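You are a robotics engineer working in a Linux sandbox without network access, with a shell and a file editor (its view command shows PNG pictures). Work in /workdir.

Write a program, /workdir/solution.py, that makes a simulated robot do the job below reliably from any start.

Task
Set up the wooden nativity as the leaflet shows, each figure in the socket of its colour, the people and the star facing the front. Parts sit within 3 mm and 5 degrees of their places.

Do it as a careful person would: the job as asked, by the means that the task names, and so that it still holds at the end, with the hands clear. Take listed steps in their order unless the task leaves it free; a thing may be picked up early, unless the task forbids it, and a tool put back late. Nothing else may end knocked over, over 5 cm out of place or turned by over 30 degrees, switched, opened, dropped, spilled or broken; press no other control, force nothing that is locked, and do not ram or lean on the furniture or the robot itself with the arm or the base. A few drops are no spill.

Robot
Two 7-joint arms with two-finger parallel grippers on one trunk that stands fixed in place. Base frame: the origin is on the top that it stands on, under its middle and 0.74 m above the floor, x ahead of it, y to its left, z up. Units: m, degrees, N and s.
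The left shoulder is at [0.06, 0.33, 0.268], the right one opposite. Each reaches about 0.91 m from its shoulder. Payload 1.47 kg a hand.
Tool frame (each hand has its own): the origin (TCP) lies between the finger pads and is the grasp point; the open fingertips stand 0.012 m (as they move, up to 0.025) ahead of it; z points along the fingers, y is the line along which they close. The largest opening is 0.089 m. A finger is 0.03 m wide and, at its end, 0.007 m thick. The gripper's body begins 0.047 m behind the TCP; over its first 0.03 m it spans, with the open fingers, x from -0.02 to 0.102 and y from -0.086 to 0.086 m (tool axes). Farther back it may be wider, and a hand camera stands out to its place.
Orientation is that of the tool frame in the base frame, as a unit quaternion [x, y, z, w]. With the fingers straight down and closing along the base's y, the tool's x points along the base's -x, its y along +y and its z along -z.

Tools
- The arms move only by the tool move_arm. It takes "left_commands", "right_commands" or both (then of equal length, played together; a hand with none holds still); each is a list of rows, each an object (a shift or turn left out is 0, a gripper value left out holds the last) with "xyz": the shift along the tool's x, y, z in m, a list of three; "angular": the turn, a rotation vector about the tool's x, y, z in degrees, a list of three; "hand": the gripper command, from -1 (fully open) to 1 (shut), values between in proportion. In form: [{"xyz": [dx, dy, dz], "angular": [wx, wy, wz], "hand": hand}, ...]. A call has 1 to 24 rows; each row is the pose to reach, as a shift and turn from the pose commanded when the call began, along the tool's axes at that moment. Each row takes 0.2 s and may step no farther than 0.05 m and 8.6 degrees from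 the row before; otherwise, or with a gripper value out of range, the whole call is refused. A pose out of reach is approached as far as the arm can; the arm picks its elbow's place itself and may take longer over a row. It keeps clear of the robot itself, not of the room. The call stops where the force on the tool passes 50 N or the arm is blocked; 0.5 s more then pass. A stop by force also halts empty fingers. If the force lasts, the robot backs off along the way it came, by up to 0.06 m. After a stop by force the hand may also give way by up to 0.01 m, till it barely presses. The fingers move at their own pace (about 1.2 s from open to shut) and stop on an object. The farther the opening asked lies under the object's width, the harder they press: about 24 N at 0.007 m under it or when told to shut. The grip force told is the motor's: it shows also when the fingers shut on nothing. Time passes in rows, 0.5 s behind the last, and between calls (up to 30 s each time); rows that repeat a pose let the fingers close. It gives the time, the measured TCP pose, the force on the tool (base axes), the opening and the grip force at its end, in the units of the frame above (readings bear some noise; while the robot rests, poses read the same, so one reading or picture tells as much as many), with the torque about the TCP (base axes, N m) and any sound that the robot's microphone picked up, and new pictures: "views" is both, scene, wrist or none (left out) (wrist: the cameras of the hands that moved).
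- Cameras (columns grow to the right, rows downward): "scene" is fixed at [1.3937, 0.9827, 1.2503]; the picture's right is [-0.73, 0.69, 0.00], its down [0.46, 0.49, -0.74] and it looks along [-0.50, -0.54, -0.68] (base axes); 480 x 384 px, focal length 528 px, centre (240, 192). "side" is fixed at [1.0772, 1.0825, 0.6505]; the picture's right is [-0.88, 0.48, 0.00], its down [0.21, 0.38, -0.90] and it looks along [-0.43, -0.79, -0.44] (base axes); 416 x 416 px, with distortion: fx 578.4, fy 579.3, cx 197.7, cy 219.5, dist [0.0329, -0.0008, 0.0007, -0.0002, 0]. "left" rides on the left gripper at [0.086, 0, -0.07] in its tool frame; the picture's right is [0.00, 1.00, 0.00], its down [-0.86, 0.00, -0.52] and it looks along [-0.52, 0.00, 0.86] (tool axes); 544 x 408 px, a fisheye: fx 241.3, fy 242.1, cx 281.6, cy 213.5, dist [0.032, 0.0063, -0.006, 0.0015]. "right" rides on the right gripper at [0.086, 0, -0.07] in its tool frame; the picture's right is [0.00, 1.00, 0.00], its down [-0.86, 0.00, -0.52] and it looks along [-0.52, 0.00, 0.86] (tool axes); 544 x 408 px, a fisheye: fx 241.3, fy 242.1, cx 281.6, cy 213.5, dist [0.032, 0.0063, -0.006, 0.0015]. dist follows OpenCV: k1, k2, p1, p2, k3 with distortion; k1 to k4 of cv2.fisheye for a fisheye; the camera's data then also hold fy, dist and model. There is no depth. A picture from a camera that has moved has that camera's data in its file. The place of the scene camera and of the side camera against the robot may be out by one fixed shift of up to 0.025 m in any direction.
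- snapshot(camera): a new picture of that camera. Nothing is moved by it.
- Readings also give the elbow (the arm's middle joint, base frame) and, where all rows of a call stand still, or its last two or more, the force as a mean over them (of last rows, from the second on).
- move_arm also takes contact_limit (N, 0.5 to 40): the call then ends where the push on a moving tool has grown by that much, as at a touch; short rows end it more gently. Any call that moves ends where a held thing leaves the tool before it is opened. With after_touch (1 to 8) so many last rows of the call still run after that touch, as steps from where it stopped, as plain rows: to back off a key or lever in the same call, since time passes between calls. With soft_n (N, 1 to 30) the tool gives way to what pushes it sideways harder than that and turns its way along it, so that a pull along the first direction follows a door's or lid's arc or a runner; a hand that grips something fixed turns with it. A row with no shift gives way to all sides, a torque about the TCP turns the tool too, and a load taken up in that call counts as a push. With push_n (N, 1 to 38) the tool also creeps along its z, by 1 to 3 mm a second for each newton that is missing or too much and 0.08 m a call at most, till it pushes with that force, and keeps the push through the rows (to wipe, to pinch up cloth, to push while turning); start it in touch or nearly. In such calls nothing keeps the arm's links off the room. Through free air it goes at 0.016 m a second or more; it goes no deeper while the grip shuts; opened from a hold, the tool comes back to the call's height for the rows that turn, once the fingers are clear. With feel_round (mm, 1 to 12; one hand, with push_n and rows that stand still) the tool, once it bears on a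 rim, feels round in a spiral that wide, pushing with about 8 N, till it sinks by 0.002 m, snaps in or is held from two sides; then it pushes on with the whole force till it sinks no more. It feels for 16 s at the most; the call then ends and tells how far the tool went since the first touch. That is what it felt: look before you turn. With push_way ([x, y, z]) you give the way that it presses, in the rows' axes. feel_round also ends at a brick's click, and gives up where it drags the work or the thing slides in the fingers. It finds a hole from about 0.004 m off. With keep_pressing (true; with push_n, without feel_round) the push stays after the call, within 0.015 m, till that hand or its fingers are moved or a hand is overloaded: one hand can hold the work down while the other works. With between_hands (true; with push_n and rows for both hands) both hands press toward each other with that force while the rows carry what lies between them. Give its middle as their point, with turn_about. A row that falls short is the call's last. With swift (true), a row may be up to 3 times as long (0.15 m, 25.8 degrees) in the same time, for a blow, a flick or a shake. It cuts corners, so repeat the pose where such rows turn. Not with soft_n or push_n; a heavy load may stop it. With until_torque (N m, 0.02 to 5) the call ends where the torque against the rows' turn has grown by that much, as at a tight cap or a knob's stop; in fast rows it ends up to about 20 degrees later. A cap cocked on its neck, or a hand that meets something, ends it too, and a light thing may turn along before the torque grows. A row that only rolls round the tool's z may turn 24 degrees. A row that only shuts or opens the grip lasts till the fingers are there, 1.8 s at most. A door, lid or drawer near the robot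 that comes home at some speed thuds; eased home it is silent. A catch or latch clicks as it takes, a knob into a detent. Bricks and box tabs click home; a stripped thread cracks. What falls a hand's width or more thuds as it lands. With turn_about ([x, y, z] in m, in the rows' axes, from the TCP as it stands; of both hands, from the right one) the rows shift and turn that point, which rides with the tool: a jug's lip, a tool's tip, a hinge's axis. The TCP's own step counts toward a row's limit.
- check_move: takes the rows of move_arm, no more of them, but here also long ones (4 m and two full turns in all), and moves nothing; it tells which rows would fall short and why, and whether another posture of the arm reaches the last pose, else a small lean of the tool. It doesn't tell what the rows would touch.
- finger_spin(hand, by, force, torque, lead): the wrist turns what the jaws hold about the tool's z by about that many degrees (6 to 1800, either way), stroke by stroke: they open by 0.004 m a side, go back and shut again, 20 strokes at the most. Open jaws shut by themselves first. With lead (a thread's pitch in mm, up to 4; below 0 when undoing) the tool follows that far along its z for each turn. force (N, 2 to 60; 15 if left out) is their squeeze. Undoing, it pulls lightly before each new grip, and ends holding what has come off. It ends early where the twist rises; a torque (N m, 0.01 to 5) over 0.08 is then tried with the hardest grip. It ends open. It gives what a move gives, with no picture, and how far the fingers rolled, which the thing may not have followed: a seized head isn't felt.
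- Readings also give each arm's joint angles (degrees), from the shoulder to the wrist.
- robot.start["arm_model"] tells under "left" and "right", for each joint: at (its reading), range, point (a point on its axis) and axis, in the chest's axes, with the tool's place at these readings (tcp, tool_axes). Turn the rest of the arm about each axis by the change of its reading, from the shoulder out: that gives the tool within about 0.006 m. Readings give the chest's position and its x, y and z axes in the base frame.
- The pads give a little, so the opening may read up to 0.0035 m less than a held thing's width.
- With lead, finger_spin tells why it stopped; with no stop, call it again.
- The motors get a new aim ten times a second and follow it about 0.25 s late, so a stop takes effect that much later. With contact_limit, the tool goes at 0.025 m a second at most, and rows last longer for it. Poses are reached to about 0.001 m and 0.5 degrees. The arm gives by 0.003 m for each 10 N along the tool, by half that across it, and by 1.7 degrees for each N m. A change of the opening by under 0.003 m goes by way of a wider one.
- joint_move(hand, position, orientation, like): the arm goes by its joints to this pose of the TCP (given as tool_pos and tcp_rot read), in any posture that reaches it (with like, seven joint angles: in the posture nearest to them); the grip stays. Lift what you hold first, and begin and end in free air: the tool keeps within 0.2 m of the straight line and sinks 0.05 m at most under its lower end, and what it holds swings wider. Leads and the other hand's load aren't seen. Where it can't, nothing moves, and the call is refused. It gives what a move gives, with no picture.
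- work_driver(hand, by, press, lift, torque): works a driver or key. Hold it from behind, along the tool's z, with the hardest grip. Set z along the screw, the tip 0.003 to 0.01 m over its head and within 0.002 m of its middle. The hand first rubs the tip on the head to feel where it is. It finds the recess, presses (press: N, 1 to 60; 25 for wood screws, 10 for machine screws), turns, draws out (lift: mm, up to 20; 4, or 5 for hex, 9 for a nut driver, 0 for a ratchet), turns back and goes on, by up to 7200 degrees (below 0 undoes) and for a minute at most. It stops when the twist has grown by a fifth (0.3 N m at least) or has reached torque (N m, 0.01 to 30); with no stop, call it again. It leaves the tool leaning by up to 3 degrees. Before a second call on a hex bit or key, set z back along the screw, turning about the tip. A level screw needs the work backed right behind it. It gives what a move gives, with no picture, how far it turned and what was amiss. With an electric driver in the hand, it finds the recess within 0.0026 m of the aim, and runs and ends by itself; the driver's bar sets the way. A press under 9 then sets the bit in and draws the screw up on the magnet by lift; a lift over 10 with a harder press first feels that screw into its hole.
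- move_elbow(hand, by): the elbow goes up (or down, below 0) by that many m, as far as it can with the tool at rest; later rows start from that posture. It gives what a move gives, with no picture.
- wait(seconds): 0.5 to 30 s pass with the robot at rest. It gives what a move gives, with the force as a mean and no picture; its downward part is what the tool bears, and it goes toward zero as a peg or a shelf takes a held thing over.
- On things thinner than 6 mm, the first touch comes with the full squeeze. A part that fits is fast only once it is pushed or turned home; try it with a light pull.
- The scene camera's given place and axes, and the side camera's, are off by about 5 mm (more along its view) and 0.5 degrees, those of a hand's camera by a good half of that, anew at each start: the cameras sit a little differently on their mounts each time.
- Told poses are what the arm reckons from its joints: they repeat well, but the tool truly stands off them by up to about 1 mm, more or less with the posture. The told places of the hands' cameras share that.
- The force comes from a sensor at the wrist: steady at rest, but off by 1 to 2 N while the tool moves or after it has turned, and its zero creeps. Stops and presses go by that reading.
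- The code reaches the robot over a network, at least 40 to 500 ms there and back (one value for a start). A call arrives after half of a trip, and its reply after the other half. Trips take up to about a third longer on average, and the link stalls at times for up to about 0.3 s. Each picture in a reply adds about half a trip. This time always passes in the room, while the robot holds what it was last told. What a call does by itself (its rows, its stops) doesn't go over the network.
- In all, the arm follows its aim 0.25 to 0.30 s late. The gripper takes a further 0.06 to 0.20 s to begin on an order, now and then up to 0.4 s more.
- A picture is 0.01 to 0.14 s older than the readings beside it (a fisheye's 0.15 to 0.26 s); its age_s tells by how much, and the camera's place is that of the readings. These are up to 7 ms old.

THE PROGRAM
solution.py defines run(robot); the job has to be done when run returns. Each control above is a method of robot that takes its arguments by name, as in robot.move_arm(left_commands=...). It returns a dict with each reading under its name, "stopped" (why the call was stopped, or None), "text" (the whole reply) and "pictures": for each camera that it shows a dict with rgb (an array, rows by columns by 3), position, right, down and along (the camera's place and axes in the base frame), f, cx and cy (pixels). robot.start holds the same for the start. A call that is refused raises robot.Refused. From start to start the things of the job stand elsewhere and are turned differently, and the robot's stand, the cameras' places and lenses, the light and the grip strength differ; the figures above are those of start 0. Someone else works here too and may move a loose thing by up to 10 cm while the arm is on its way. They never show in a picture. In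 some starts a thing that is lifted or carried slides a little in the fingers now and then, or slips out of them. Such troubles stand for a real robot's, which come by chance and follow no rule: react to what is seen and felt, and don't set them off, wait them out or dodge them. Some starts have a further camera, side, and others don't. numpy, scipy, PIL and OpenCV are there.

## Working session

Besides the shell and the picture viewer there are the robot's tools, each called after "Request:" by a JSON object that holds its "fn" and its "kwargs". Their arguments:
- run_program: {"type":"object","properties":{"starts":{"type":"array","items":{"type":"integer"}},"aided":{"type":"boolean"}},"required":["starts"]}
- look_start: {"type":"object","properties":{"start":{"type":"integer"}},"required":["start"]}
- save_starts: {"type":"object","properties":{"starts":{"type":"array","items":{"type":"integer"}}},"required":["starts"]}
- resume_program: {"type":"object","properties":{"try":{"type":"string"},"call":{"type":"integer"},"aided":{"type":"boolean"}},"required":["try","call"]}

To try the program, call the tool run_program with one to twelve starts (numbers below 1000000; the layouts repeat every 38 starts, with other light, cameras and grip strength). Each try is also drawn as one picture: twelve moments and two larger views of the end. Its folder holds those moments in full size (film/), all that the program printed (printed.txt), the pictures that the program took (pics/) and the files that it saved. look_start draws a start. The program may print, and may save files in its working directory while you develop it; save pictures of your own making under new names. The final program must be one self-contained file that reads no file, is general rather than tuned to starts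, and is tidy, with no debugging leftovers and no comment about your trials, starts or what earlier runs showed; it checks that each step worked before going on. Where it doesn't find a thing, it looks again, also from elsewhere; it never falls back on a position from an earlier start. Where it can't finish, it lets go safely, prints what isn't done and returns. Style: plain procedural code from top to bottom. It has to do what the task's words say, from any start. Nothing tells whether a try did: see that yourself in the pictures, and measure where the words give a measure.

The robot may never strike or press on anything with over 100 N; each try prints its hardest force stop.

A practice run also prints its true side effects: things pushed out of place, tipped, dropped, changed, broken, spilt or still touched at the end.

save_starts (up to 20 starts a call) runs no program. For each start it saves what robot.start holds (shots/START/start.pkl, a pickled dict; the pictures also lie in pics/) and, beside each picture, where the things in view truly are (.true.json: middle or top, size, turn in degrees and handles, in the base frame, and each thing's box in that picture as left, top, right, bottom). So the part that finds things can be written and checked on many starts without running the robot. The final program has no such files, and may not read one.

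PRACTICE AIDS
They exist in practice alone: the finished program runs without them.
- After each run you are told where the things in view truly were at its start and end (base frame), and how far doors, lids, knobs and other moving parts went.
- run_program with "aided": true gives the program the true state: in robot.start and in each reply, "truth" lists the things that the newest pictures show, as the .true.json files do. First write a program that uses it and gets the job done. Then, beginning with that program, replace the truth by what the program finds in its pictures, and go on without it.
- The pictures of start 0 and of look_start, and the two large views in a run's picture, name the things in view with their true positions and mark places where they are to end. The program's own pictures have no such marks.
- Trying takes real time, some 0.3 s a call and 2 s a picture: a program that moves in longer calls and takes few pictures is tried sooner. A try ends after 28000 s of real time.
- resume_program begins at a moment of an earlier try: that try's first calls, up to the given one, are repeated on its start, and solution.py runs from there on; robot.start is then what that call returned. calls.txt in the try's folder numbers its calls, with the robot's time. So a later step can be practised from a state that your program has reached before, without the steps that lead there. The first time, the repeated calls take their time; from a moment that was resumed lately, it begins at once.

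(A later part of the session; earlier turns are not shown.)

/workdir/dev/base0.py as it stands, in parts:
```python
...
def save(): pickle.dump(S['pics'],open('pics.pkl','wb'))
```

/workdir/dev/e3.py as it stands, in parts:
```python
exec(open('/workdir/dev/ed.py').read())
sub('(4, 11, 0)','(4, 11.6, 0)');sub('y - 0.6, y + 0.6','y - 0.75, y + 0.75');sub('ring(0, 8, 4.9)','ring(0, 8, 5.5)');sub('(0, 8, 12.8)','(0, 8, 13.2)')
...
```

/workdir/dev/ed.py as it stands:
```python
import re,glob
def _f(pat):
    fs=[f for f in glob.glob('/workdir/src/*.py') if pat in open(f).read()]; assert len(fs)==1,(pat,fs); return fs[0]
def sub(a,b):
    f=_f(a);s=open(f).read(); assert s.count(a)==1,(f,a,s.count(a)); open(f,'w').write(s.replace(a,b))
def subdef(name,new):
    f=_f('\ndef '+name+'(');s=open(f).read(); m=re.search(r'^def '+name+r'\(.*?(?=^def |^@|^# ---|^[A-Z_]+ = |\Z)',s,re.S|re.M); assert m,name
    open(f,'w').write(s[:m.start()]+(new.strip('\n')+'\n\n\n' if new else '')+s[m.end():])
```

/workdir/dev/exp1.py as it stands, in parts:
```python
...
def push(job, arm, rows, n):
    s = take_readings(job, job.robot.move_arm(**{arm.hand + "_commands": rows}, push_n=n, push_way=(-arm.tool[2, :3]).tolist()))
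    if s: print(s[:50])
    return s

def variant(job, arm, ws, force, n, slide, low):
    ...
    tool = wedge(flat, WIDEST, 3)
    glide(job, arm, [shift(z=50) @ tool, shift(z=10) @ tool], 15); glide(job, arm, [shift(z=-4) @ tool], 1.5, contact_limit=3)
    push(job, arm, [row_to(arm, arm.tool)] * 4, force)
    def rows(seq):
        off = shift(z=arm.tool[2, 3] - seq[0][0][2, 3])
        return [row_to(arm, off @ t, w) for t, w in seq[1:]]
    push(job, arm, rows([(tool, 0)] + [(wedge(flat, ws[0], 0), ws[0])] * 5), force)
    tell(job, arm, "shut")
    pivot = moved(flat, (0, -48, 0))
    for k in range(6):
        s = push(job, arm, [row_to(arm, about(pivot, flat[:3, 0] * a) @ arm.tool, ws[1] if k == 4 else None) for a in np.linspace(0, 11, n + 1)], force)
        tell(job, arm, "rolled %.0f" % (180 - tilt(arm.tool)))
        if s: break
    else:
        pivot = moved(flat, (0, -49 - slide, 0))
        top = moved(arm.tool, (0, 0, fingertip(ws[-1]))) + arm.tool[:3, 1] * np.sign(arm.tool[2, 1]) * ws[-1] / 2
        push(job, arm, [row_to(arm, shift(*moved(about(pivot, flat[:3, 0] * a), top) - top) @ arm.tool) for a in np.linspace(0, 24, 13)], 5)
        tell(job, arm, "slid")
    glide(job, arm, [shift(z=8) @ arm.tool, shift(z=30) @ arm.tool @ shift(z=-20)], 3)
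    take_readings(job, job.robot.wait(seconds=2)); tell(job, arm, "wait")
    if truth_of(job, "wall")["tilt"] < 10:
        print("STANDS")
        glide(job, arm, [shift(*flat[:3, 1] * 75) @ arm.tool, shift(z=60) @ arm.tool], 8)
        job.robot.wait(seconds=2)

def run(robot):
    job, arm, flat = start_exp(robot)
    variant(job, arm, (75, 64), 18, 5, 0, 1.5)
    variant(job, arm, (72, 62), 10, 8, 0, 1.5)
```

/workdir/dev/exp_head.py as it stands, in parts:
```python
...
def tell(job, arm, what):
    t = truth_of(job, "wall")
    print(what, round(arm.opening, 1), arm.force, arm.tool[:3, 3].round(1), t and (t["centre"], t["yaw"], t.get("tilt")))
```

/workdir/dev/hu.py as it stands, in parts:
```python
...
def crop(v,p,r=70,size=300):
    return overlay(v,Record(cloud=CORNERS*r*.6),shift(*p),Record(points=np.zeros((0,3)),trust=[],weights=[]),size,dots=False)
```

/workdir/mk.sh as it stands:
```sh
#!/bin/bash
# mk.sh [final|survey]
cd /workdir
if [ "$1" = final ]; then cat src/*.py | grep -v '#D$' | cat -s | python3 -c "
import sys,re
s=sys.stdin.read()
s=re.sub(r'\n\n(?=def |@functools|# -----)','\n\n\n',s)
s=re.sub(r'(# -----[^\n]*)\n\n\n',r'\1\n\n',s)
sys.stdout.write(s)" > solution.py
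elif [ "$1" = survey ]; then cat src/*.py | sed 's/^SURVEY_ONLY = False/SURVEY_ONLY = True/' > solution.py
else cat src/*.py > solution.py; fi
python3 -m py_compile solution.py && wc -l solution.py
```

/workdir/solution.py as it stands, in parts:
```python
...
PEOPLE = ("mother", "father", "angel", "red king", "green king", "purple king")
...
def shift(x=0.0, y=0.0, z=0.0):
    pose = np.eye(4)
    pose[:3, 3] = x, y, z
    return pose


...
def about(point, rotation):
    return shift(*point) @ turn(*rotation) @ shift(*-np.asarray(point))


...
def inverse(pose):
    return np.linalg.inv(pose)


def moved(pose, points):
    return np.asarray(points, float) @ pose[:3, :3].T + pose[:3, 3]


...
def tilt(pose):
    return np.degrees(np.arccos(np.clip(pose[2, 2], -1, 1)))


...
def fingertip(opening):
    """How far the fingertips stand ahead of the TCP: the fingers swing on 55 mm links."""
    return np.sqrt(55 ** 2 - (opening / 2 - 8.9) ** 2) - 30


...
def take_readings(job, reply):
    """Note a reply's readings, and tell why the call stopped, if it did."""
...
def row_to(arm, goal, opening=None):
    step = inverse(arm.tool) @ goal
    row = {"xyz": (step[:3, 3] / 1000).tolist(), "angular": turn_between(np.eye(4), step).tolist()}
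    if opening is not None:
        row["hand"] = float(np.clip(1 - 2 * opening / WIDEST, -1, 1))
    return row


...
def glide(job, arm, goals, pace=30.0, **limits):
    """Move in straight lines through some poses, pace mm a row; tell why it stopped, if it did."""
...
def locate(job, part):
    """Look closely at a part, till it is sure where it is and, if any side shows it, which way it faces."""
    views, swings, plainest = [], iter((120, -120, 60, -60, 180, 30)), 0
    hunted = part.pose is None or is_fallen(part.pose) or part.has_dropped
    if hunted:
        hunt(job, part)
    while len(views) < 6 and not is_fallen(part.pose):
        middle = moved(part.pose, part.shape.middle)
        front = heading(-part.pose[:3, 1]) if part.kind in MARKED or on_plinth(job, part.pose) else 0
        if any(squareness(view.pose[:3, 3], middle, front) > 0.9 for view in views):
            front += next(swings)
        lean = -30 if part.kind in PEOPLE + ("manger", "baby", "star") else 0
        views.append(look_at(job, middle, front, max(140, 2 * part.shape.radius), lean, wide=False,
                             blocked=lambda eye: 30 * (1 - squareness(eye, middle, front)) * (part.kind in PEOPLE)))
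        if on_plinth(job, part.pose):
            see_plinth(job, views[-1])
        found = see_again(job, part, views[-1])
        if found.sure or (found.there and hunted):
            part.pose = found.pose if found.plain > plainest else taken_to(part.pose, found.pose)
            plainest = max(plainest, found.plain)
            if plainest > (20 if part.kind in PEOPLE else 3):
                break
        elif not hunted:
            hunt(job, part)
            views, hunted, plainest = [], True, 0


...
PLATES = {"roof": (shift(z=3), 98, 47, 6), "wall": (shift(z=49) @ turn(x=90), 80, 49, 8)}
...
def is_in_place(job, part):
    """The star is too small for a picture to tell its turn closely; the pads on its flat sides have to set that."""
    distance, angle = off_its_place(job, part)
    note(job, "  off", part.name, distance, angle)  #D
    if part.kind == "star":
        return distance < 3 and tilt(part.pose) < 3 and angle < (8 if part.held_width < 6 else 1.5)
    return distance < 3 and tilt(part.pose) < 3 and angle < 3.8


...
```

Request:
{"fn": "run_program", "kwargs": {"starts": [389], "aided": true}}

```text
start 389: the program ran to its end; ended at 78 s after 49 calls; force stops 0; side effects: none; picture: runs/042_start389/film.png
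truly, at the start (base frame, m): nativity plinth middle [0.513, -0.035, 0.01], turned 90.0 degrees; painted back wall middle [0.424, -0.341, 0.057], turned 87.0 degrees; little fence middle [0.472, -0.394, 0.036], turned 87.0 degrees; stable post middle [0.443, -0.453, 0.066], turned 87.0 degrees; little fence middle [0.477, -0.294, 0.036], turned 87.0 degrees; stable post middle [0.454, -0.233, 0.066], turned 87.0 degrees; straw roof middle [0.611, -0.351, 0.031], turned 87.0 degrees; flowered gable middle [0.523, -0.377, 0.035], turned 87.0 degrees; gilt star middle [0.529, -0.247, 0.03], turned 87.0 degrees; mother figure middle [0.513, 0.27, 0.042], turned 90.0 degrees; father figure middle [0.453, 0.345, 0.042], turned 90.0 degrees; angel figure middle [0.452, 0.195, 0.042], turned 90.0 degrees; red king figure middle [0.508, 0.36, 0.042], turned -49.0 degrees; green king figure middle [0.453, 0.27, 0.042], turned 90.0 degrees; purple king figure middle [0.513, 0.195, 0.042], turned 90.0 degrees; llama figure middle [0.573, 0.347, 0.044], turned 90.0 degrees
truly, at the end (base frame, m): nativity plinth middle [0.513, -0.035, 0.01], turned 90.0 degrees; painted back wall middle [0.303, -0.449, 0.004], turned -179.0 degrees; little fence middle [0.472, -0.394, 0.036], turned 87.0 degrees; stable post middle [0.443, -0.453, 0.066], turned 87.0 degrees; little fence middle [0.477, -0.294, 0.036], turned 87.0 degrees; stable post middle [0.454, -0.233, 0.066], turned 87.0 degrees; straw roof middle [0.611, -0.351, 0.031], turned 87.0 degrees; flowered gable middle [0.523, -0.377, 0.035], turned 87.0 degrees; gilt star middle [0.529, -0.247, 0.03], turned 87.0 degrees; mother figure middle [0.513, 0.27, 0.042], turned 90.0 degrees; father figure middle [0.453, 0.345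, 0.042], turned 90.0 degrees; angel figure middle [0.452, 0.195, 0.042], turned 90.0 degrees; red king figure middle [0.508, 0.36, 0.042], turned -49.0 degrees; green king figure middle [0.453, 0.27, 0.042], turned 90.0 degrees; purple king figure middle [0.513, 0.195, 0.042], turned 90.0 degrees; llama figure middle [0.573, 0.347, 0.044], turned 90.0 degrees
{'name': 'painted back wall', 'centre': [0.305, -0.434, 0.004], 'size': [0.16, 0.008, 0.098], 'yaw': 180.0, 'tilt': 90, 'foot_top_z': [0.0, 0.008]}
variant (75, 64) 18 5 0 1.5
shut 78.7 [-5.2  2.1 20.9] [ 306.4 -420.7   19.9] ([0.305, -0.432, 0.004], -179.0, 90)
rolled 4 83.5 [-7.5  3.4 24.3] [ 307.7 -426.9   24.6] ([0.306, -0.433, 0.009], -180.0, 84)
rolled 15 85.1 [-7.2  4.5 24.2] [ 307.5 -432.9   33.5] ([0.306, -0.436, 0.018], 180.0, 73)
rolled 27 84.8 [-4.7  4.4 25. ] [ 307.9 -440.7   42.4] ([0.306, -0.44, 0.026], 180.0, 62)
rolled 38 81.6 [ 1.   0.3 14.1] [ 307.1 -449.8   50.2] ([0.305, -0.447, 0.032], -179.0, 52)
stopped in row 5 (right hand): the held thing left
rolled 44 64.0 [0.4 0.1 2.2] [ 304.5 -451.7   47.3] ([0.302, -0.45, 0.004], -179.0, 90)
wait 64.0 [-0.2 -0.2 -0.1] [ 303.9 -465.7   91.1] ([0.302, -0.45, 0.004], -179.0, 90)
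variant (72, 62) 10 8 0 1.5
shut 73.9 [-1.4  2.4 10.9] [ 302.3 -434.2   21.8] ([0.302, -0.448, 0.004], -179.0, 90)
rolled 4 76.5 [-2.8  3.1 13.6] [ 303.  -440.7   28.5] ([0.303, -0.45, 0.008], -179.0, 85)
stopped in row 7 (right hand): the held thing left
rolled 10 72.0 [-0.2  0.6  1.2] [ 301.9 -443.5   31.8] ([0.303, -0.449, 0.004], -179.0, 90)
wait 72.0 [-0.1  0.  -0.4] [ 302.2 -447.7   80.7] ([0.303, -0.449, 0.004], -179.0, 90)
```

```bash
cd /workdir; python3 - <<'E'
s=open('dev/exp1.py').read()
a=s.index('    pivot = moved(flat, (0, -48'); b=s.index('    glide(job, arm, [shift(z=8)')
s=s[:a]+'''    pivot = moved(flat, (0, -48, 0))
    seq = [shift(z=-slide * a / 64) @ about(pivot, flat[:3, 0] * a) @ arm.tool for a in np.linspace(0, 66, n + 1)]
    go = (lambda r, f: print(take_readings(job, job.robot.move_arm(right_commands=r)))) if slide else (lambda r, f: push(job, arm, r, f))
    go([row_to(arm, t) for t in seq], force)
    tell(job, arm, "rolled %.0f" % (180 - tilt(arm.tool)))
    job.robot.snapshot(camera="right")
    top = moved(arm.tool, (0, 0, fingertip(arm.opening))) + arm.tool[:3, 1] * np.sign(arm.tool[2, 1]) * arm.opening / 2
    go([row_to(arm, shift(*moved(about(pivot, flat[:3, 0] * a), top) - top) @ arm.tool) for a in np.linspace(0, 27, 10)], 8)
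    tell(job, arm, "slid")
'''+s[b:]
s=s[:s.index('    variant(job, arm, (75')]+'''    variant(job, arm, (72,), 18, 10, 0, 1.5)
    variant(job, arm, (72,), 18, 10, 0.01, 1.5)
    variant(job, arm, (75,), 14, 10, 0, 1.0)
'''
open('dev/exp1.py','w').write(s)
E
cat src/*.py dev/exp_head.py dev/exp1.py > solution.py
```

```text
(no output)
```

Request:
{"fn": "run_program", "kwargs": {"starts": [389], "aided": true}}

```text
start 389: the program ran to its end; ended at 93 s after 61 calls; force stops 0; side effects: none; picture: runs/043_start389/film.png
truly, at the start (base frame, m): nativity plinth middle [0.513, -0.035, 0.01], turned 90.0 degrees; painted back wall middle [0.424, -0.341, 0.057], turned 87.0 degrees; little fence middle [0.472, -0.394, 0.036], turned 87.0 degrees; stable post middle [0.443, -0.453, 0.066], turned 87.0 degrees; little fence middle [0.477, -0.294, 0.036], turned 87.0 degrees; stable post middle [0.454, -0.233, 0.066], turned 87.0 degrees; straw roof middle [0.611, -0.351, 0.031], turned 87.0 degrees; flowered gable middle [0.523, -0.377, 0.035], turned 87.0 degrees; gilt star middle [0.529, -0.247, 0.03], turned 87.0 degrees; mother figure middle [0.513, 0.27, 0.042], turned 90.0 degrees; father figure middle [0.453, 0.345, 0.042], turned 90.0 degrees; angel figure middle [0.452, 0.195, 0.042], turned 90.0 degrees; red king figure middle [0.508, 0.36, 0.042], turned -49.0 degrees; green king figure middle [0.453, 0.27, 0.042], turned 90.0 degrees; purple king figure middle [0.513, 0.195, 0.042], turned 90.0 degrees; llama figure middle [0.573, 0.347, 0.044], turned 90.0 degrees
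truly, at the end (base frame, m): nativity plinth middle [0.513, -0.035, 0.01], turned 90.0 degrees; painted back wall middle [0.304, -0.468, 0.004], turned -177.0 degrees; little fence middle [0.471, -0.394, 0.036], turned 87.0 degrees; stable post middle [0.442, -0.452, 0.066], turned 87.0 degrees; little fence middle [0.477, -0.294, 0.036], turned 87.0 degrees; stable post middle [0.454, -0.233, 0.066], turned 87.0 degrees; straw roof middle [0.611, -0.351, 0.031], turned 87.0 degrees; flowered gable middle [0.522, -0.377, 0.035], turned 87.0 degrees; gilt star middle [0.529, -0.247, 0.03], turned 87.0 degrees; mother figure middle [0.513, 0.27, 0.042], turned 90.0 degrees; father figure middle [0.453, 0.345, 0.042], turned 90.0 degrees; angel figure middle [0.452, 0.195, 0.042], turned 90.0 degrees; red king figure middle [0.508, 0.36, 0.042], turned -49.0 degrees; green king figure middle [0.453, 0.27, 0.042], turned 90.0 degrees; purple king figure middle [0.513, 0.195, 0.042], turned 90.0 degrees; llama figure middle [0.573, 0.347, 0.044], turned 90.0 degrees
{'name': 'painted back wall', 'centre': [0.305, -0.435, 0.004], 'size': [0.16, 0.008, 0.098], 'yaw': -179.0, 'tilt': 90, 'foot_top_z': [0.0, 0.008]}
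variant (72,) 18 10 0 1.5
shut 76.2 [-3.6  4.7 19.2] [ 306.1 -419.3   20.9] ([0.306, -0.432, 0.004], -179.0, 90)
stopped in row 7 (right hand): the held thing left
rolled 24 73.3 [0.1 0.6 3.8] [ 306.5 -433.8   28.2] ([0.303, -0.446, 0.004], -177.0, 90)
slid 72.0 [-0.2  0.8  1.3] [ 304.8 -456.6   38.3] ([0.302, -0.451, 0.004], -178.0, 90)
wait 72.0 [-0.2  0.  -0.3] [ 304.8 -464.5   86.3] ([0.302, -0.451, 0.004], -178.0, 90)
variant (72,) 18 10 0.01 1.5
shut 75.5 [-3.7  1.4 19.3] [ 302.7 -435.6   21.2] ([0.303, -0.448, 0.004], -178.0, 90)
stopped in row 5 (right hand): the held thing left the tool; the commanded pose is now the measured one
rolled 7 72.3 [-0.9 -0.4  3. ] [ 303.  -443.8   30.6] ([0.302, -0.451, 0.004], -178.0, 90)
None
slid 72.0 [ 0.2  0.  -0.4] [ 303.2 -461.3   70.3] ([0.302, -0.451, 0.004], -178.0, 90)
wait 72.0 [ 0.1 -0.1  0. ] [ 303.1 -464.1  120.7] ([0.302, -0.451, 0.004], -178.0, 90)
variant (75,) 14 10 0 1.0
shut 77.1 [-2.7  1.3 14.5] [ 302.9 -436.3   20.6] ([0.303, -0.449, 0.004], -178.0, 90)
stopped in row 8 (right hand): the held thing left
rolled 25 76.2 [0.7 0.3 2.2] [ 301.9 -453.4   30.2] ([0.304, -0.461, 0.004], -178.0, 90)
slid 75.2 [0.8 0.8 1.5] [ 302.6 -476.4   38.1] ([0.304, -0.468, 0.004], -177.0, 90)
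wait 74.9 [ 0.2 -0.4  0. ] [ 302.9 -484.6   86.1] ([0.304, -0.468, 0.004], -177.0, 90)
```

```bash
cd /workdir; python3 - <<'E'
s=open('dev/exp1.py').read()
s=s.replace("push_n=n, push_way","push_n=n, keep_pressing=True, push_way")
a=s.index('    seq = [shift(z=-slide'); b=s.index('    glide(job, arm, [shift(z=8)')
s=s[:a]+'''    top = moved(arm.tool, (0, 0, fingertip(arm.opening))) + arm.tool[:3, 1] * np.sign(arm.tool[1, 1]) * arm.opening / 2
    def at(a):
        rolled = about(pivot, flat[:3, 0] * a)
        return about(moved(rolled, top), flat[:3, 0] * min(66 - a, 0)) @ rolled @ arm.tool
    push(job, arm, [row_to(arm, at(a)) for a in np.r_[[0] * n, np.linspace(0, 92, 24 - n)]], force)
    tell(job, arm, "rolled %.0f" % (180 - tilt(arm.tool)))
    job.robot.snapshot(camera="right")
'''+s[b:]
s=s[:s.index('    variant(job, arm, (72')]+'''    variant(job, arm, (72,), 18, 4, 0, 1.5)
    variant(job, arm, (72,), 12, 4, 0, 1.5)
    variant(job, arm, (76,), 18, 4, 0, 1.0)
'''
open('dev/exp1.py','w').write(s)
E
cat src/*.py dev/exp_head.py dev/exp1.py > solution.py
```

```text
(no output)
```

Request:
{"fn": "run_program", "kwargs": {"starts": [389], "aided": true}}

```text
start 389: the program ran to its end; ended at 85 s after 55 calls; force stops 0; side effects: none; picture: runs/044_start389/film.png
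truly, at the start (base frame, m): nativity plinth middle [0.513, -0.035, 0.01], turned 90.0 degrees; painted back wall middle [0.424, -0.341, 0.057], turned 87.0 degrees; little fence middle [0.472, -0.394, 0.036], turned 87.0 degrees; stable post middle [0.443, -0.453, 0.066], turned 87.0 degrees; little fence middle [0.477, -0.294, 0.036], turned 87.0 degrees; stable post middle [0.454, -0.233, 0.066], turned 87.0 degrees; straw roof middle [0.611, -0.351, 0.031], turned 87.0 degrees; flowered gable middle [0.523, -0.377, 0.035], turned 87.0 degrees; gilt star middle [0.529, -0.247, 0.03], turned 87.0 degrees; mother figure middle [0.513, 0.27, 0.042], turned 90.0 degrees; father figure middle [0.453, 0.345, 0.042], turned 90.0 degrees; angel figure middle [0.452, 0.195, 0.042], turned 90.0 degrees; red king figure middle [0.508, 0.36, 0.042], turned -49.0 degrees; green king figure middle [0.453, 0.27, 0.042], turned 90.0 degrees; purple king figure middle [0.513, 0.195, 0.042], turned 90.0 degrees; llama figure middle [0.573, 0.347, 0.044], turned 90.0 degrees
truly, at the end (base frame, m): nativity plinth middle [0.513, -0.035, 0.01], turned 90.0 degrees; painted back wall middle [0.307, -0.402, 0.004], turned 178.0 degrees; little fence middle [0.472, -0.394, 0.036], turned 87.0 degrees; stable post middle [0.443, -0.453, 0.066], turned 87.0 degrees; little fence middle [0.477, -0.294, 0.036], turned 87.0 degrees; stable post middle [0.454, -0.233, 0.066], turned 87.0 degrees; straw roof middle [0.611, -0.351, 0.031], turned 87.0 degrees; flowered gable middle [0.523, -0.377, 0.035], turned 87.0 degrees; gilt star middle [0.529, -0.247, 0.03], turned 87.0 degrees; mother figure middle [0.513, 0.27, 0.042], turned 90.0 degrees; father figure middle [0.453, 0.345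, 0.042], turned 90.0 degrees; angel figure middle [0.452, 0.195, 0.042], turned 90.0 degrees; red king figure middle [0.508, 0.36, 0.042], turned -49.0 degrees; green king figure middle [0.453, 0.27, 0.042], turned 90.0 degrees; purple king figure middle [0.513, 0.195, 0.042], turned 90.0 degrees; llama figure middle [0.573, 0.347, 0.044], turned 90.0 degrees
{'name': 'painted back wall', 'centre': [0.305, -0.433, 0.004], 'size': [0.16, 0.008, 0.098], 'yaw': -180.0, 'tilt': 90, 'foot_top_z': [0.0, 0.008]}
variant (72,) 18 4 0 1.5
shut 76.2 [-1.6  6.1 18.3] [ 306.2 -416.5   20.9] ([0.306, -0.429, 0.004], 180.0, 90)
stopped in row 9 (right hand): the held thing left
rolled 6 73.0 [-0.7  0.3  2.2] [ 305.6 -424.3   23.2] ([0.304, -0.419, 0.004], -179.0, 90)
wait 72.3 [-0.2 -0.1 -0.4] [ 306.2 -426.3   73.1] ([0.304, -0.419, 0.004], -179.0, 90)
variant (72,) 12 4 0 1.5
shut 74.2 [-1.4  2.4 12.6] [ 304.2 -403.4   21.4] ([0.305, -0.417, 0.004], -179.0, 90)
stopped in row 9 (right hand): the held thing left
rolled 5 72.3 [-0.6  0.7  2.3] [ 305.4 -409.8   27.2] ([0.307, -0.415, 0.004], 179.0, 90)
wait 72.0 [-0.2  0.2  0. ] [ 305.5 -412.    77. ] ([0.307, -0.415, 0.004], 179.0, 90)
variant (76,) 18 4 0 1.0
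shut 79.7 [-3.6  2.4 20.6] [ 308.5 -401.4   19.8] ([0.308, -0.412, 0.004], 178.0, 90)
stopped in row 9 (right hand): the held thing left
rolled 4 76.8 [-0.4  0.   2. ] [ 311.2 -409.6   24.6] ([0.307, -0.402, 0.004], 178.0, 90)
wait 76.5 [ 0.1 -0.1 -0.5] [ 311.3 -411.1   74.9] ([0.307, -0.402, 0.004], 178.0, 90)
```

```bash
cd /workdir; python3 - <<'E'
s=open('dev/exp1.py').read()
a=s.index('    def at(a):'); b=s.index('    glide(job, arm, [shift(z=8)')
s=s[:a]+'''    first = arm.tool
    def at(a):
        rolled = shift(*-flat[:3, 1] * slide * min(a / 8, 1)) @ about(pivot, flat[:3, 0] * a)
        return about(moved(rolled, top), flat[:3, 0] * min(66 - a, 0)) @ rolled @ first
    for k in range(n):
        angles = np.linspace(92 * k / n, 92 * (k + 1) / n, 24)
        off = arm.tool @ inverse(at(angles[0]))
        s = push(job, arm, [row_to(arm, off @ at(a)) for a in angles], force if angles[0] < 60 else 10)
        tell(job, arm, "rolled %.0f" % (180 - tilt(arm.tool)))
        if s: break
'''+s[b:]
s=s[:s.index('    variant(job, arm, (72')]+'''    variant(job, arm, (72,), 18, 4, 0, 1.5)
    variant(job, arm, (75,), 18, 4, 3, 1.0)
    variant(job, arm, (68,), 22, 3, 3, 1.0)
'''
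open('dev/exp1.py','w').write(s)
E
cat src/*.py dev/exp_head.py dev/exp1.py > solution.py
```

```text
(no output)
```

Request:
{"fn": "run_program", "kwargs": {"starts": [389], "aided": true}}

```text
start 389: the program ran to its end; ended at 107 s after 58 calls; force stops 1, the hardest at 50 N; side effects: none; picture: runs/045_start389/film.png
truly, at the start (base frame, m): nativity plinth middle [0.513, -0.035, 0.01], turned 90.0 degrees; painted back wall middle [0.424, -0.341, 0.057], turned 87.0 degrees; little fence middle [0.472, -0.394, 0.036], turned 87.0 degrees; stable post middle [0.443, -0.453, 0.066], turned 87.0 degrees; little fence middle [0.477, -0.294, 0.036], turned 87.0 degrees; stable post middle [0.454, -0.233, 0.066], turned 87.0 degrees; straw roof middle [0.611, -0.351, 0.031], turned 87.0 degrees; flowered gable middle [0.523, -0.377, 0.035], turned 87.0 degrees; gilt star middle [0.529, -0.247, 0.03], turned 87.0 degrees; mother figure middle [0.513, 0.27, 0.042], turned 90.0 degrees; father figure middle [0.453, 0.345, 0.042], turned 90.0 degrees; angel figure middle [0.452, 0.195, 0.042], turned 90.0 degrees; red king figure middle [0.508, 0.36, 0.042], turned -49.0 degrees; green king figure middle [0.453, 0.27, 0.042], turned 90.0 degrees; purple king figure middle [0.513, 0.195, 0.042], turned 90.0 degrees; llama figure middle [0.573, 0.347, 0.044], turned 90.0 degrees
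truly, at the end (base frame, m): nativity plinth middle [0.513, -0.035, 0.01], turned 90.0 degrees; painted back wall middle [0.315, -0.476, 0.004], turned -178.0 degrees; little fence middle [0.472, -0.394, 0.036], turned 87.0 degrees; stable post middle [0.443, -0.453, 0.066], turned 87.0 degrees; little fence middle [0.477, -0.294, 0.036], turned 87.0 degrees; stable post middle [0.454, -0.233, 0.066], turned 87.0 degrees; straw roof middle [0.611, -0.351, 0.031], turned 87.0 degrees; flowered gable middle [0.523, -0.377, 0.035], turned 87.0 degrees; gilt star middle [0.529, -0.247, 0.03], turned 87.0 degrees; mother figure middle [0.513, 0.27, 0.042], turned 90.0 degrees; father figure middle [0.453, 0.345, 0.042], turned 90.0 degrees; angel figure middle [0.452, 0.195, 0.042], turned 90.0 degrees; red king figure middle [0.508, 0.36, 0.042], turned -49.0 degrees; green king figure middle [0.453, 0.27, 0.042], turned 90.0 degrees; purple king figure middle [0.513, 0.195, 0.042], turned 90.0 degrees; llama figure middle [0.573, 0.347, 0.044], turned 90.0 degrees
{'name': 'painted back wall', 'centre': [0.307, -0.435, 0.004], 'size': [0.16, 0.008, 0.098], 'yaw': -179.0, 'tilt': 90, 'foot_top_z': [0.0, 0.008]}
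variant (72,) 18 4 0 1.5
shut 76.2 [-4.8  2.8 20. ] [ 308.1 -419.5   20.8] ([0.307, -0.432, 0.004], -179.0, 90)
rolled 17 80.0 [-6.   8.3 26.2] [ 309.3 -433.4   38.5] ([0.308, -0.437, 0.02], -179.0, 71)
stopped in row 21 (right hand): the force on the t
rolled 36 75.5 [-3.4  0.1 12.7] [ 309.9 -451.4   54.9] ([0.308, -0.45, 0.033], -179.0, 51)
wait 71.7 [-0.3 -0.2 -0.3] [ 309.5 -449.4   56.4] ([0.309, -0.442, 0.004], -179.0, 90)
variant (75,) 18 4 3 1.0
shut 78.1 [-4.5  2.7 19. ] [ 309.6 -428.    20.3] ([0.31, -0.44, 0.004], -180.0, 90)
rolled 16 83.2 [-4.9  7.3 24.7] [ 312.3 -444.    35.4] ([0.313, -0.448, 0.019], -180.0, 71)
stopped in row 24 (right hand): the held thing lef
rolled 40 75.2 [-0.4  0.7  2.2] [ 309.3 -461.9   43.8] ([0.31, -0.463, 0.004], -178.0, 90)
wait 74.9 [ 0.2  0.1 -0.2] [ 309.1 -474.7   88.7] ([0.31, -0.463, 0.004], -178.0, 90)
variant (68,) 22 3 3 1.0
shut 72.3 [-4.9  7.6 22. ] [ 310.5 -444.3   22. ] ([0.312, -0.459, 0.004], -178.0, 90)
rolled 22 71.7 [-5.2  5.8 28.5] [ 312.9 -457.1    8.5] ([0.315, -0.473, 0.004], -178.0, 90)
stopped in row 4 (right hand): the held thing left
rolled 24 71.0 [-0.7  0.   3.3] [ 312.8 -458.5   11.4] ([0.315, -0.474, 0.004], -178.0, 90)
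wait 68.5 [ 0.   0.1 -0.1] [ 312.8 -465.8   58.3] ([0.315, -0.476, 0.004], -178.0, 90)
```

```bash
cd /workdir; for n in angel mother father "red king" "green king" "purple king" llama ox donkey star baby manger; do echo -n "$n: "; for f in runs/02[78]*/log.txt runs/03[0-3]*/log.txt; do grep "  off $n " $f | tail -1 | awk '{if ($(NF-1)<5) printf "%.1f ", $NF}'; done; echo; done; python3 - <<'E'
exec(open('/workdir/dev/ed.py').read())
sub('''    middle = moved(part.pose, part.shape.middle)
    grid = middle +''','''    if part.kind in PLATES and cloud[:, 2].max() < 12:
        raise RuntimeError("it lies flat on the table, and is broader than the hand opens")
    middle = moved(part.pose, part.shape.middle)
    grid = middle +''')
E
./mk.sh final; cp solution.py dev/solution_046.py; diff dev/solution_035.py solution.py
```

```text
angel: 0.5 0.5 0.2 0.4 0.4 1.3 0.9 0.5 0.2 0.1 2.6 0.5 0.8 1.8 0.7 0.6 0.2 0.5 0.5 1.1 0.9 1.4 1.4 0.9 0.1 0.3 
mother: 0.4 1.0 0.3 0.4 0.9 1.6 1.7 0.7 0.9 0.4 0.3 0.4 0.7 0.2 0.1 0.2 0.4 0.8 1.2 0.7 0.5 0.9 0.4 0.9 0.5 0.6 0.2 0.7 0.9 
father: 1.4 2.0 1.1 0.9 0.6 0.5 1.0 1.1 1.2 0.6 1.2 0.5 0.7 0.1 0.9 1.2 0.4 0.5 0.6 0.7 0.7 0.6 0.4 0.8 0.5 0.1 0.6 0.9 1.1 0.9 
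red king: 1.2 1.1 0.6 1.7 0.5 1.8 0.9 0.6 1.0 2.1 0.7 1.0 0.3 0.7 0.8 0.7 0.6 0.8 0.1 2.0 0.6 0.9 1.8 1.0 1.1 1.1 1.0 1.4 
green king: 1.0 1.2 0.7 1.2 0.7 0.4 1.5 0.7 0.2 1.0 0.7 0.7 1.3 1.5 0.5 1.2 0.3 3.4 0.7 1.0 1.2 0.1 0.2 0.6 0.8 0.8 1.0 1.0 0.7 1.0 
purple king: 0.6 0.6 1.3 1.1 0.6 0.8 0.1 1.3 0.5 0.3 0.5 0.6 0.5 0.1 1.2 0.4 0.4 0.3 0.2 0.9 0.7 0.7 0.3 0.7 0.6 1.0 0.9 1.2 0.7 0.9 
llama: 0.5 0.8 0.7 1.3 1.2 1.2 1.3 0.7 1.3 1.1 1.3 1.3 0.3 1.1 0.8 1.0 1.1 1.1 1.4 0.6 0.9 1.1 0.6 0.7 1.0 1.3 1.0 
ox: 0.6 0.2 0.8 0.9 1.1 0.8 0.8 0.7 1.2 0.4 1.1 0.3 1.2 0.6 0.2 0.6 0.5 0.6 1.4 1.1 1.3 0.8 0.8 0.9 0.2 0.5 1.0 1.9 0.8 
donkey: 1.4 1.1 1.1 0.9 1.1 1.8 1.6 1.8 1.6 0.6 1.3 0.7 1.9 1.4 0.7 1.1 0.9 0.8 2.1 1.3 1.1 0.8 1.6 2.8 2.4 1.2 2.1 2.1 0.9 
star: 3.3 4.2 0.7 6.4 1.9 1.1 1.9 0.7 1.2 3.6 0.5 1.0 2.3 2.1 0.3 1.4 3.4 0.9 1.0 0.5 1.3 6.8 
baby: 0.6 0.4 0.5 0.8 0.2 0.5 0.3 1.4 0.5 0.2 2.6 0.5 1.1 0.2 0.4 1.3 0.3 0.6 0.6 0.1 0.8 0.9 0.4 0.5 0.8 1.3 0.3 0.6 0.6 0.3 
manger: 0.6 0.7 0.3 0.4 0.7 0.3 0.1 0.5 0.8 0.9 0.7 0.5 0.9 0.6 0.4 0.8 0.6 0.9 0.9 1.0 1.0 0.6 0.5 0.7 0.8 0.5 0.5 0.3 0.9 0.4 
2209 solution.py
1865a1866,1867
>     if part.kind in PLATES and cloud[:, 2].max() < 12:
>         raise RuntimeError("it lies flat on the table, and is broader than the hand opens")
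```

```bash
cd /workdir; cat > dev/ends.py <<'E'
import sys,glob
from PIL import Image,ImageDraw
ims=[]
for r in sys.argv[1:]:
    fs=sorted(glob.glob(f'/workdir/runs/{r}/pics/*.png'),key=lambda f:int(f.split('/')[-1].split('_')[0]))[-2:]
    for f in fs:
        im=Image.open(f).convert('RGB').rotate(180).crop((110,80,420,330)).resize((496,400),Image.LANCZOS);ImageDraw.Draw(im).text((4,4),r,fill=(255,255,0));ims.append(im)
n=4;W=Image.new('RGB',(496*n,400*((len(ims)+n-1)//n)))
for i,im in enumerate(ims):W.paste(im,(496*(i%n),400*(i//n)))
W.save('/workdir/pics/ends_%s.png'%sys.argv[1][:3])
E
python3 dev/ends.py 035_start386 035_start387 035_start389 035_start390 035_start391
```

```text
(no output)
```

View /workdir/pics/ends_035.png

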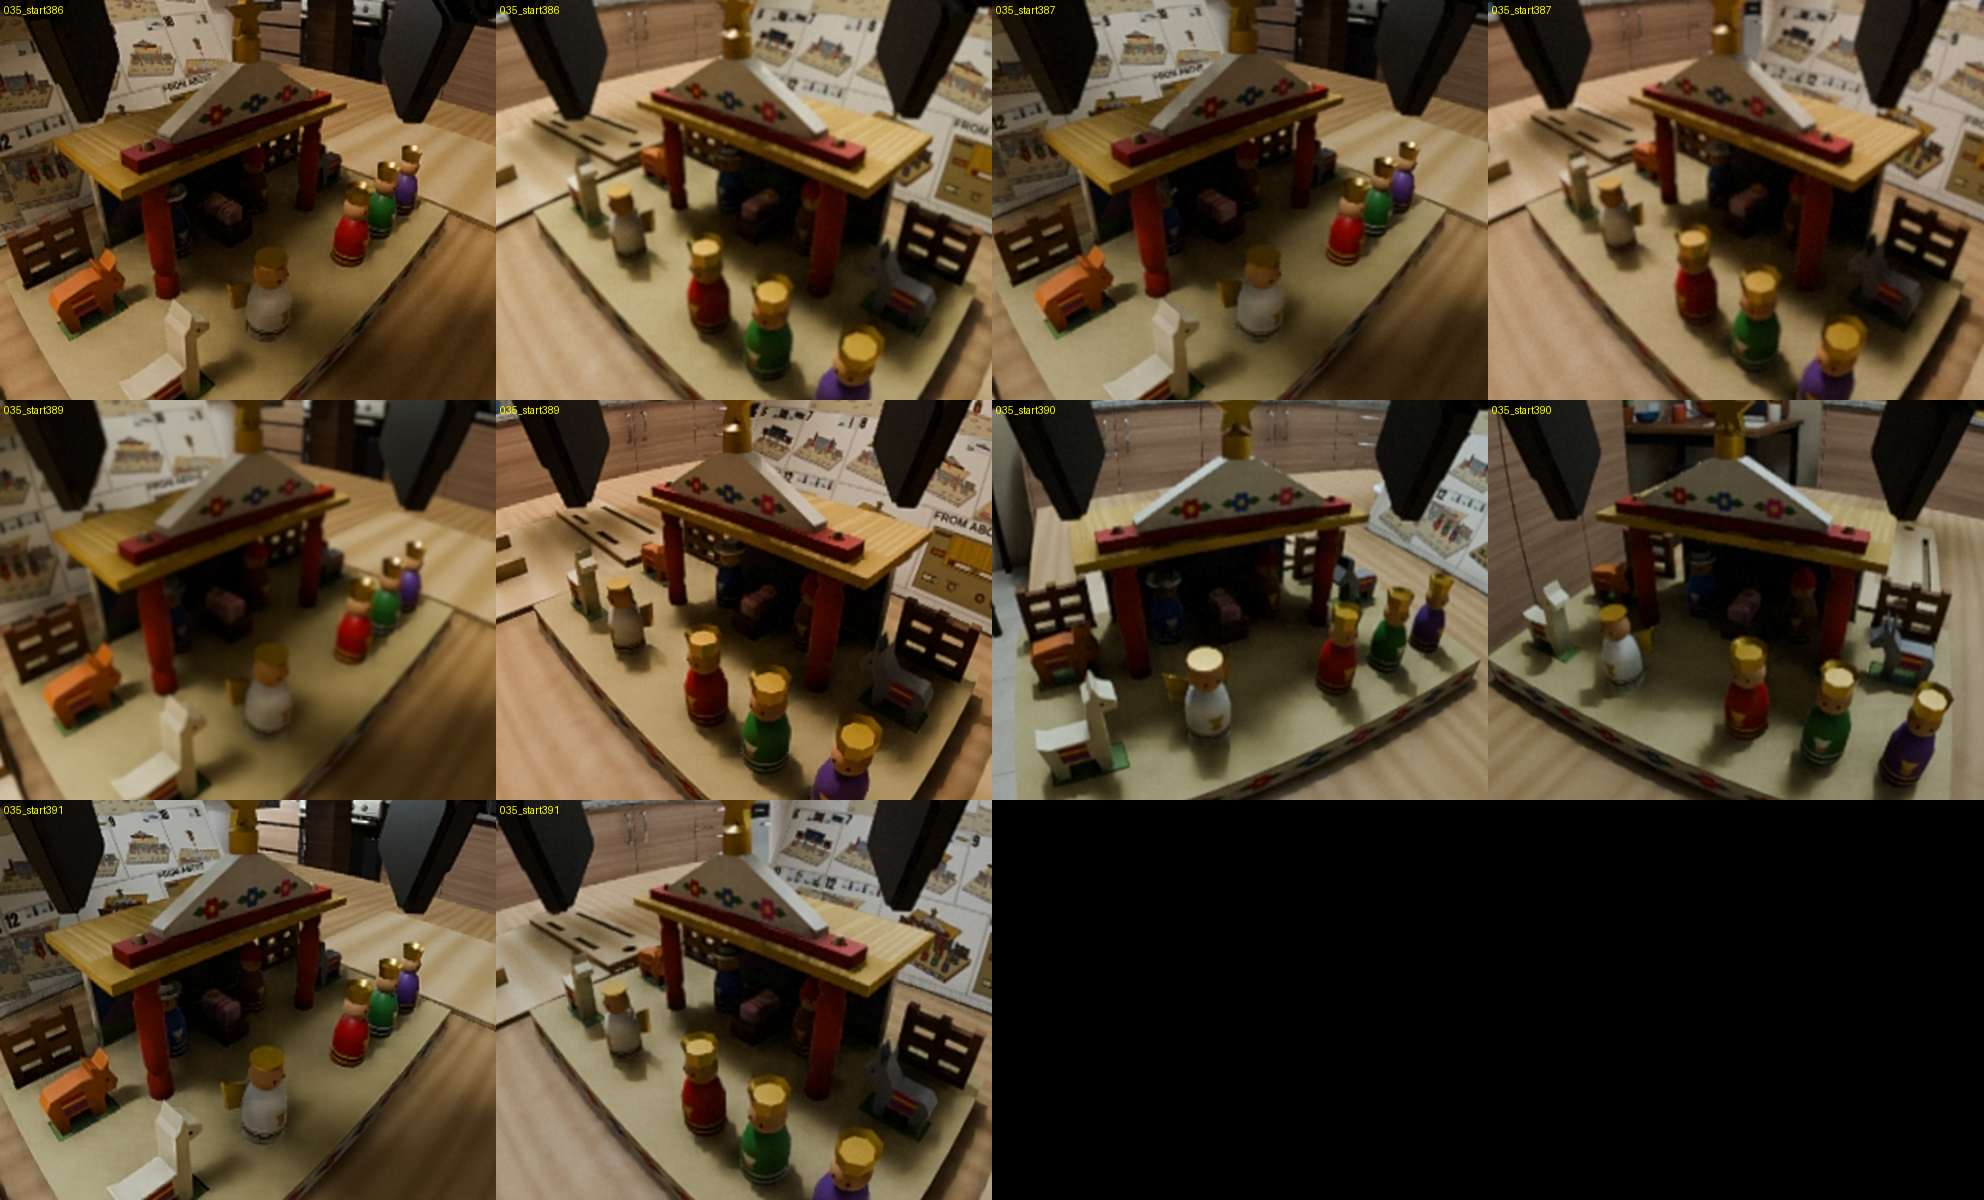

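```bash
cd /workdir; python3 - <<'E'
exec(open('/workdir/dev/ed.py').read())
sub('''    if part.kind == "star":
        return distance < 3 and tilt(part.pose) < 3 and angle < (8 if part.held_width < 6 else 1.5)
    return distance < 3 and tilt(part.pose) < 3 and angle < 3.8
''','''    allowed = 3 if part.kind in PEOPLE and len(part.stands_tried) < 3 else 3.8
    if part.kind == "star":
        allowed = 8 if part.held_width < 6 else 1.5
    return distance < 3 and tilt(part.pose) < 3 and angle < allowed
''')
E
./mk.sh final; cp solution.py dev/solution_046.py; diff dev/solution_035.py solution.py
```

```text
2210 solution.py
1865a1866,1867
>     if part.kind in PLATES and cloud[:, 2].max() < 12:
>         raise RuntimeError("it lies flat on the table, and is broader than the hand opens")
2118a2121
>     allowed = 3 if part.kind in PEOPLE and len(part.stands_tried) < 3 else 3.8
2120,2121c2123,2124
<         return distance < 3 and tilt(part.pose) < 3 and angle < (8 if part.held_width < 6 else 1.5)
<     return distance < 3 and tilt(part.pose) < 3 and angle < 3.8
---
>         allowed = 8 if part.held_width < 6 else 1.5
>     return distance < 3 and tilt(part.pose) < 3 and angle < allowed
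```

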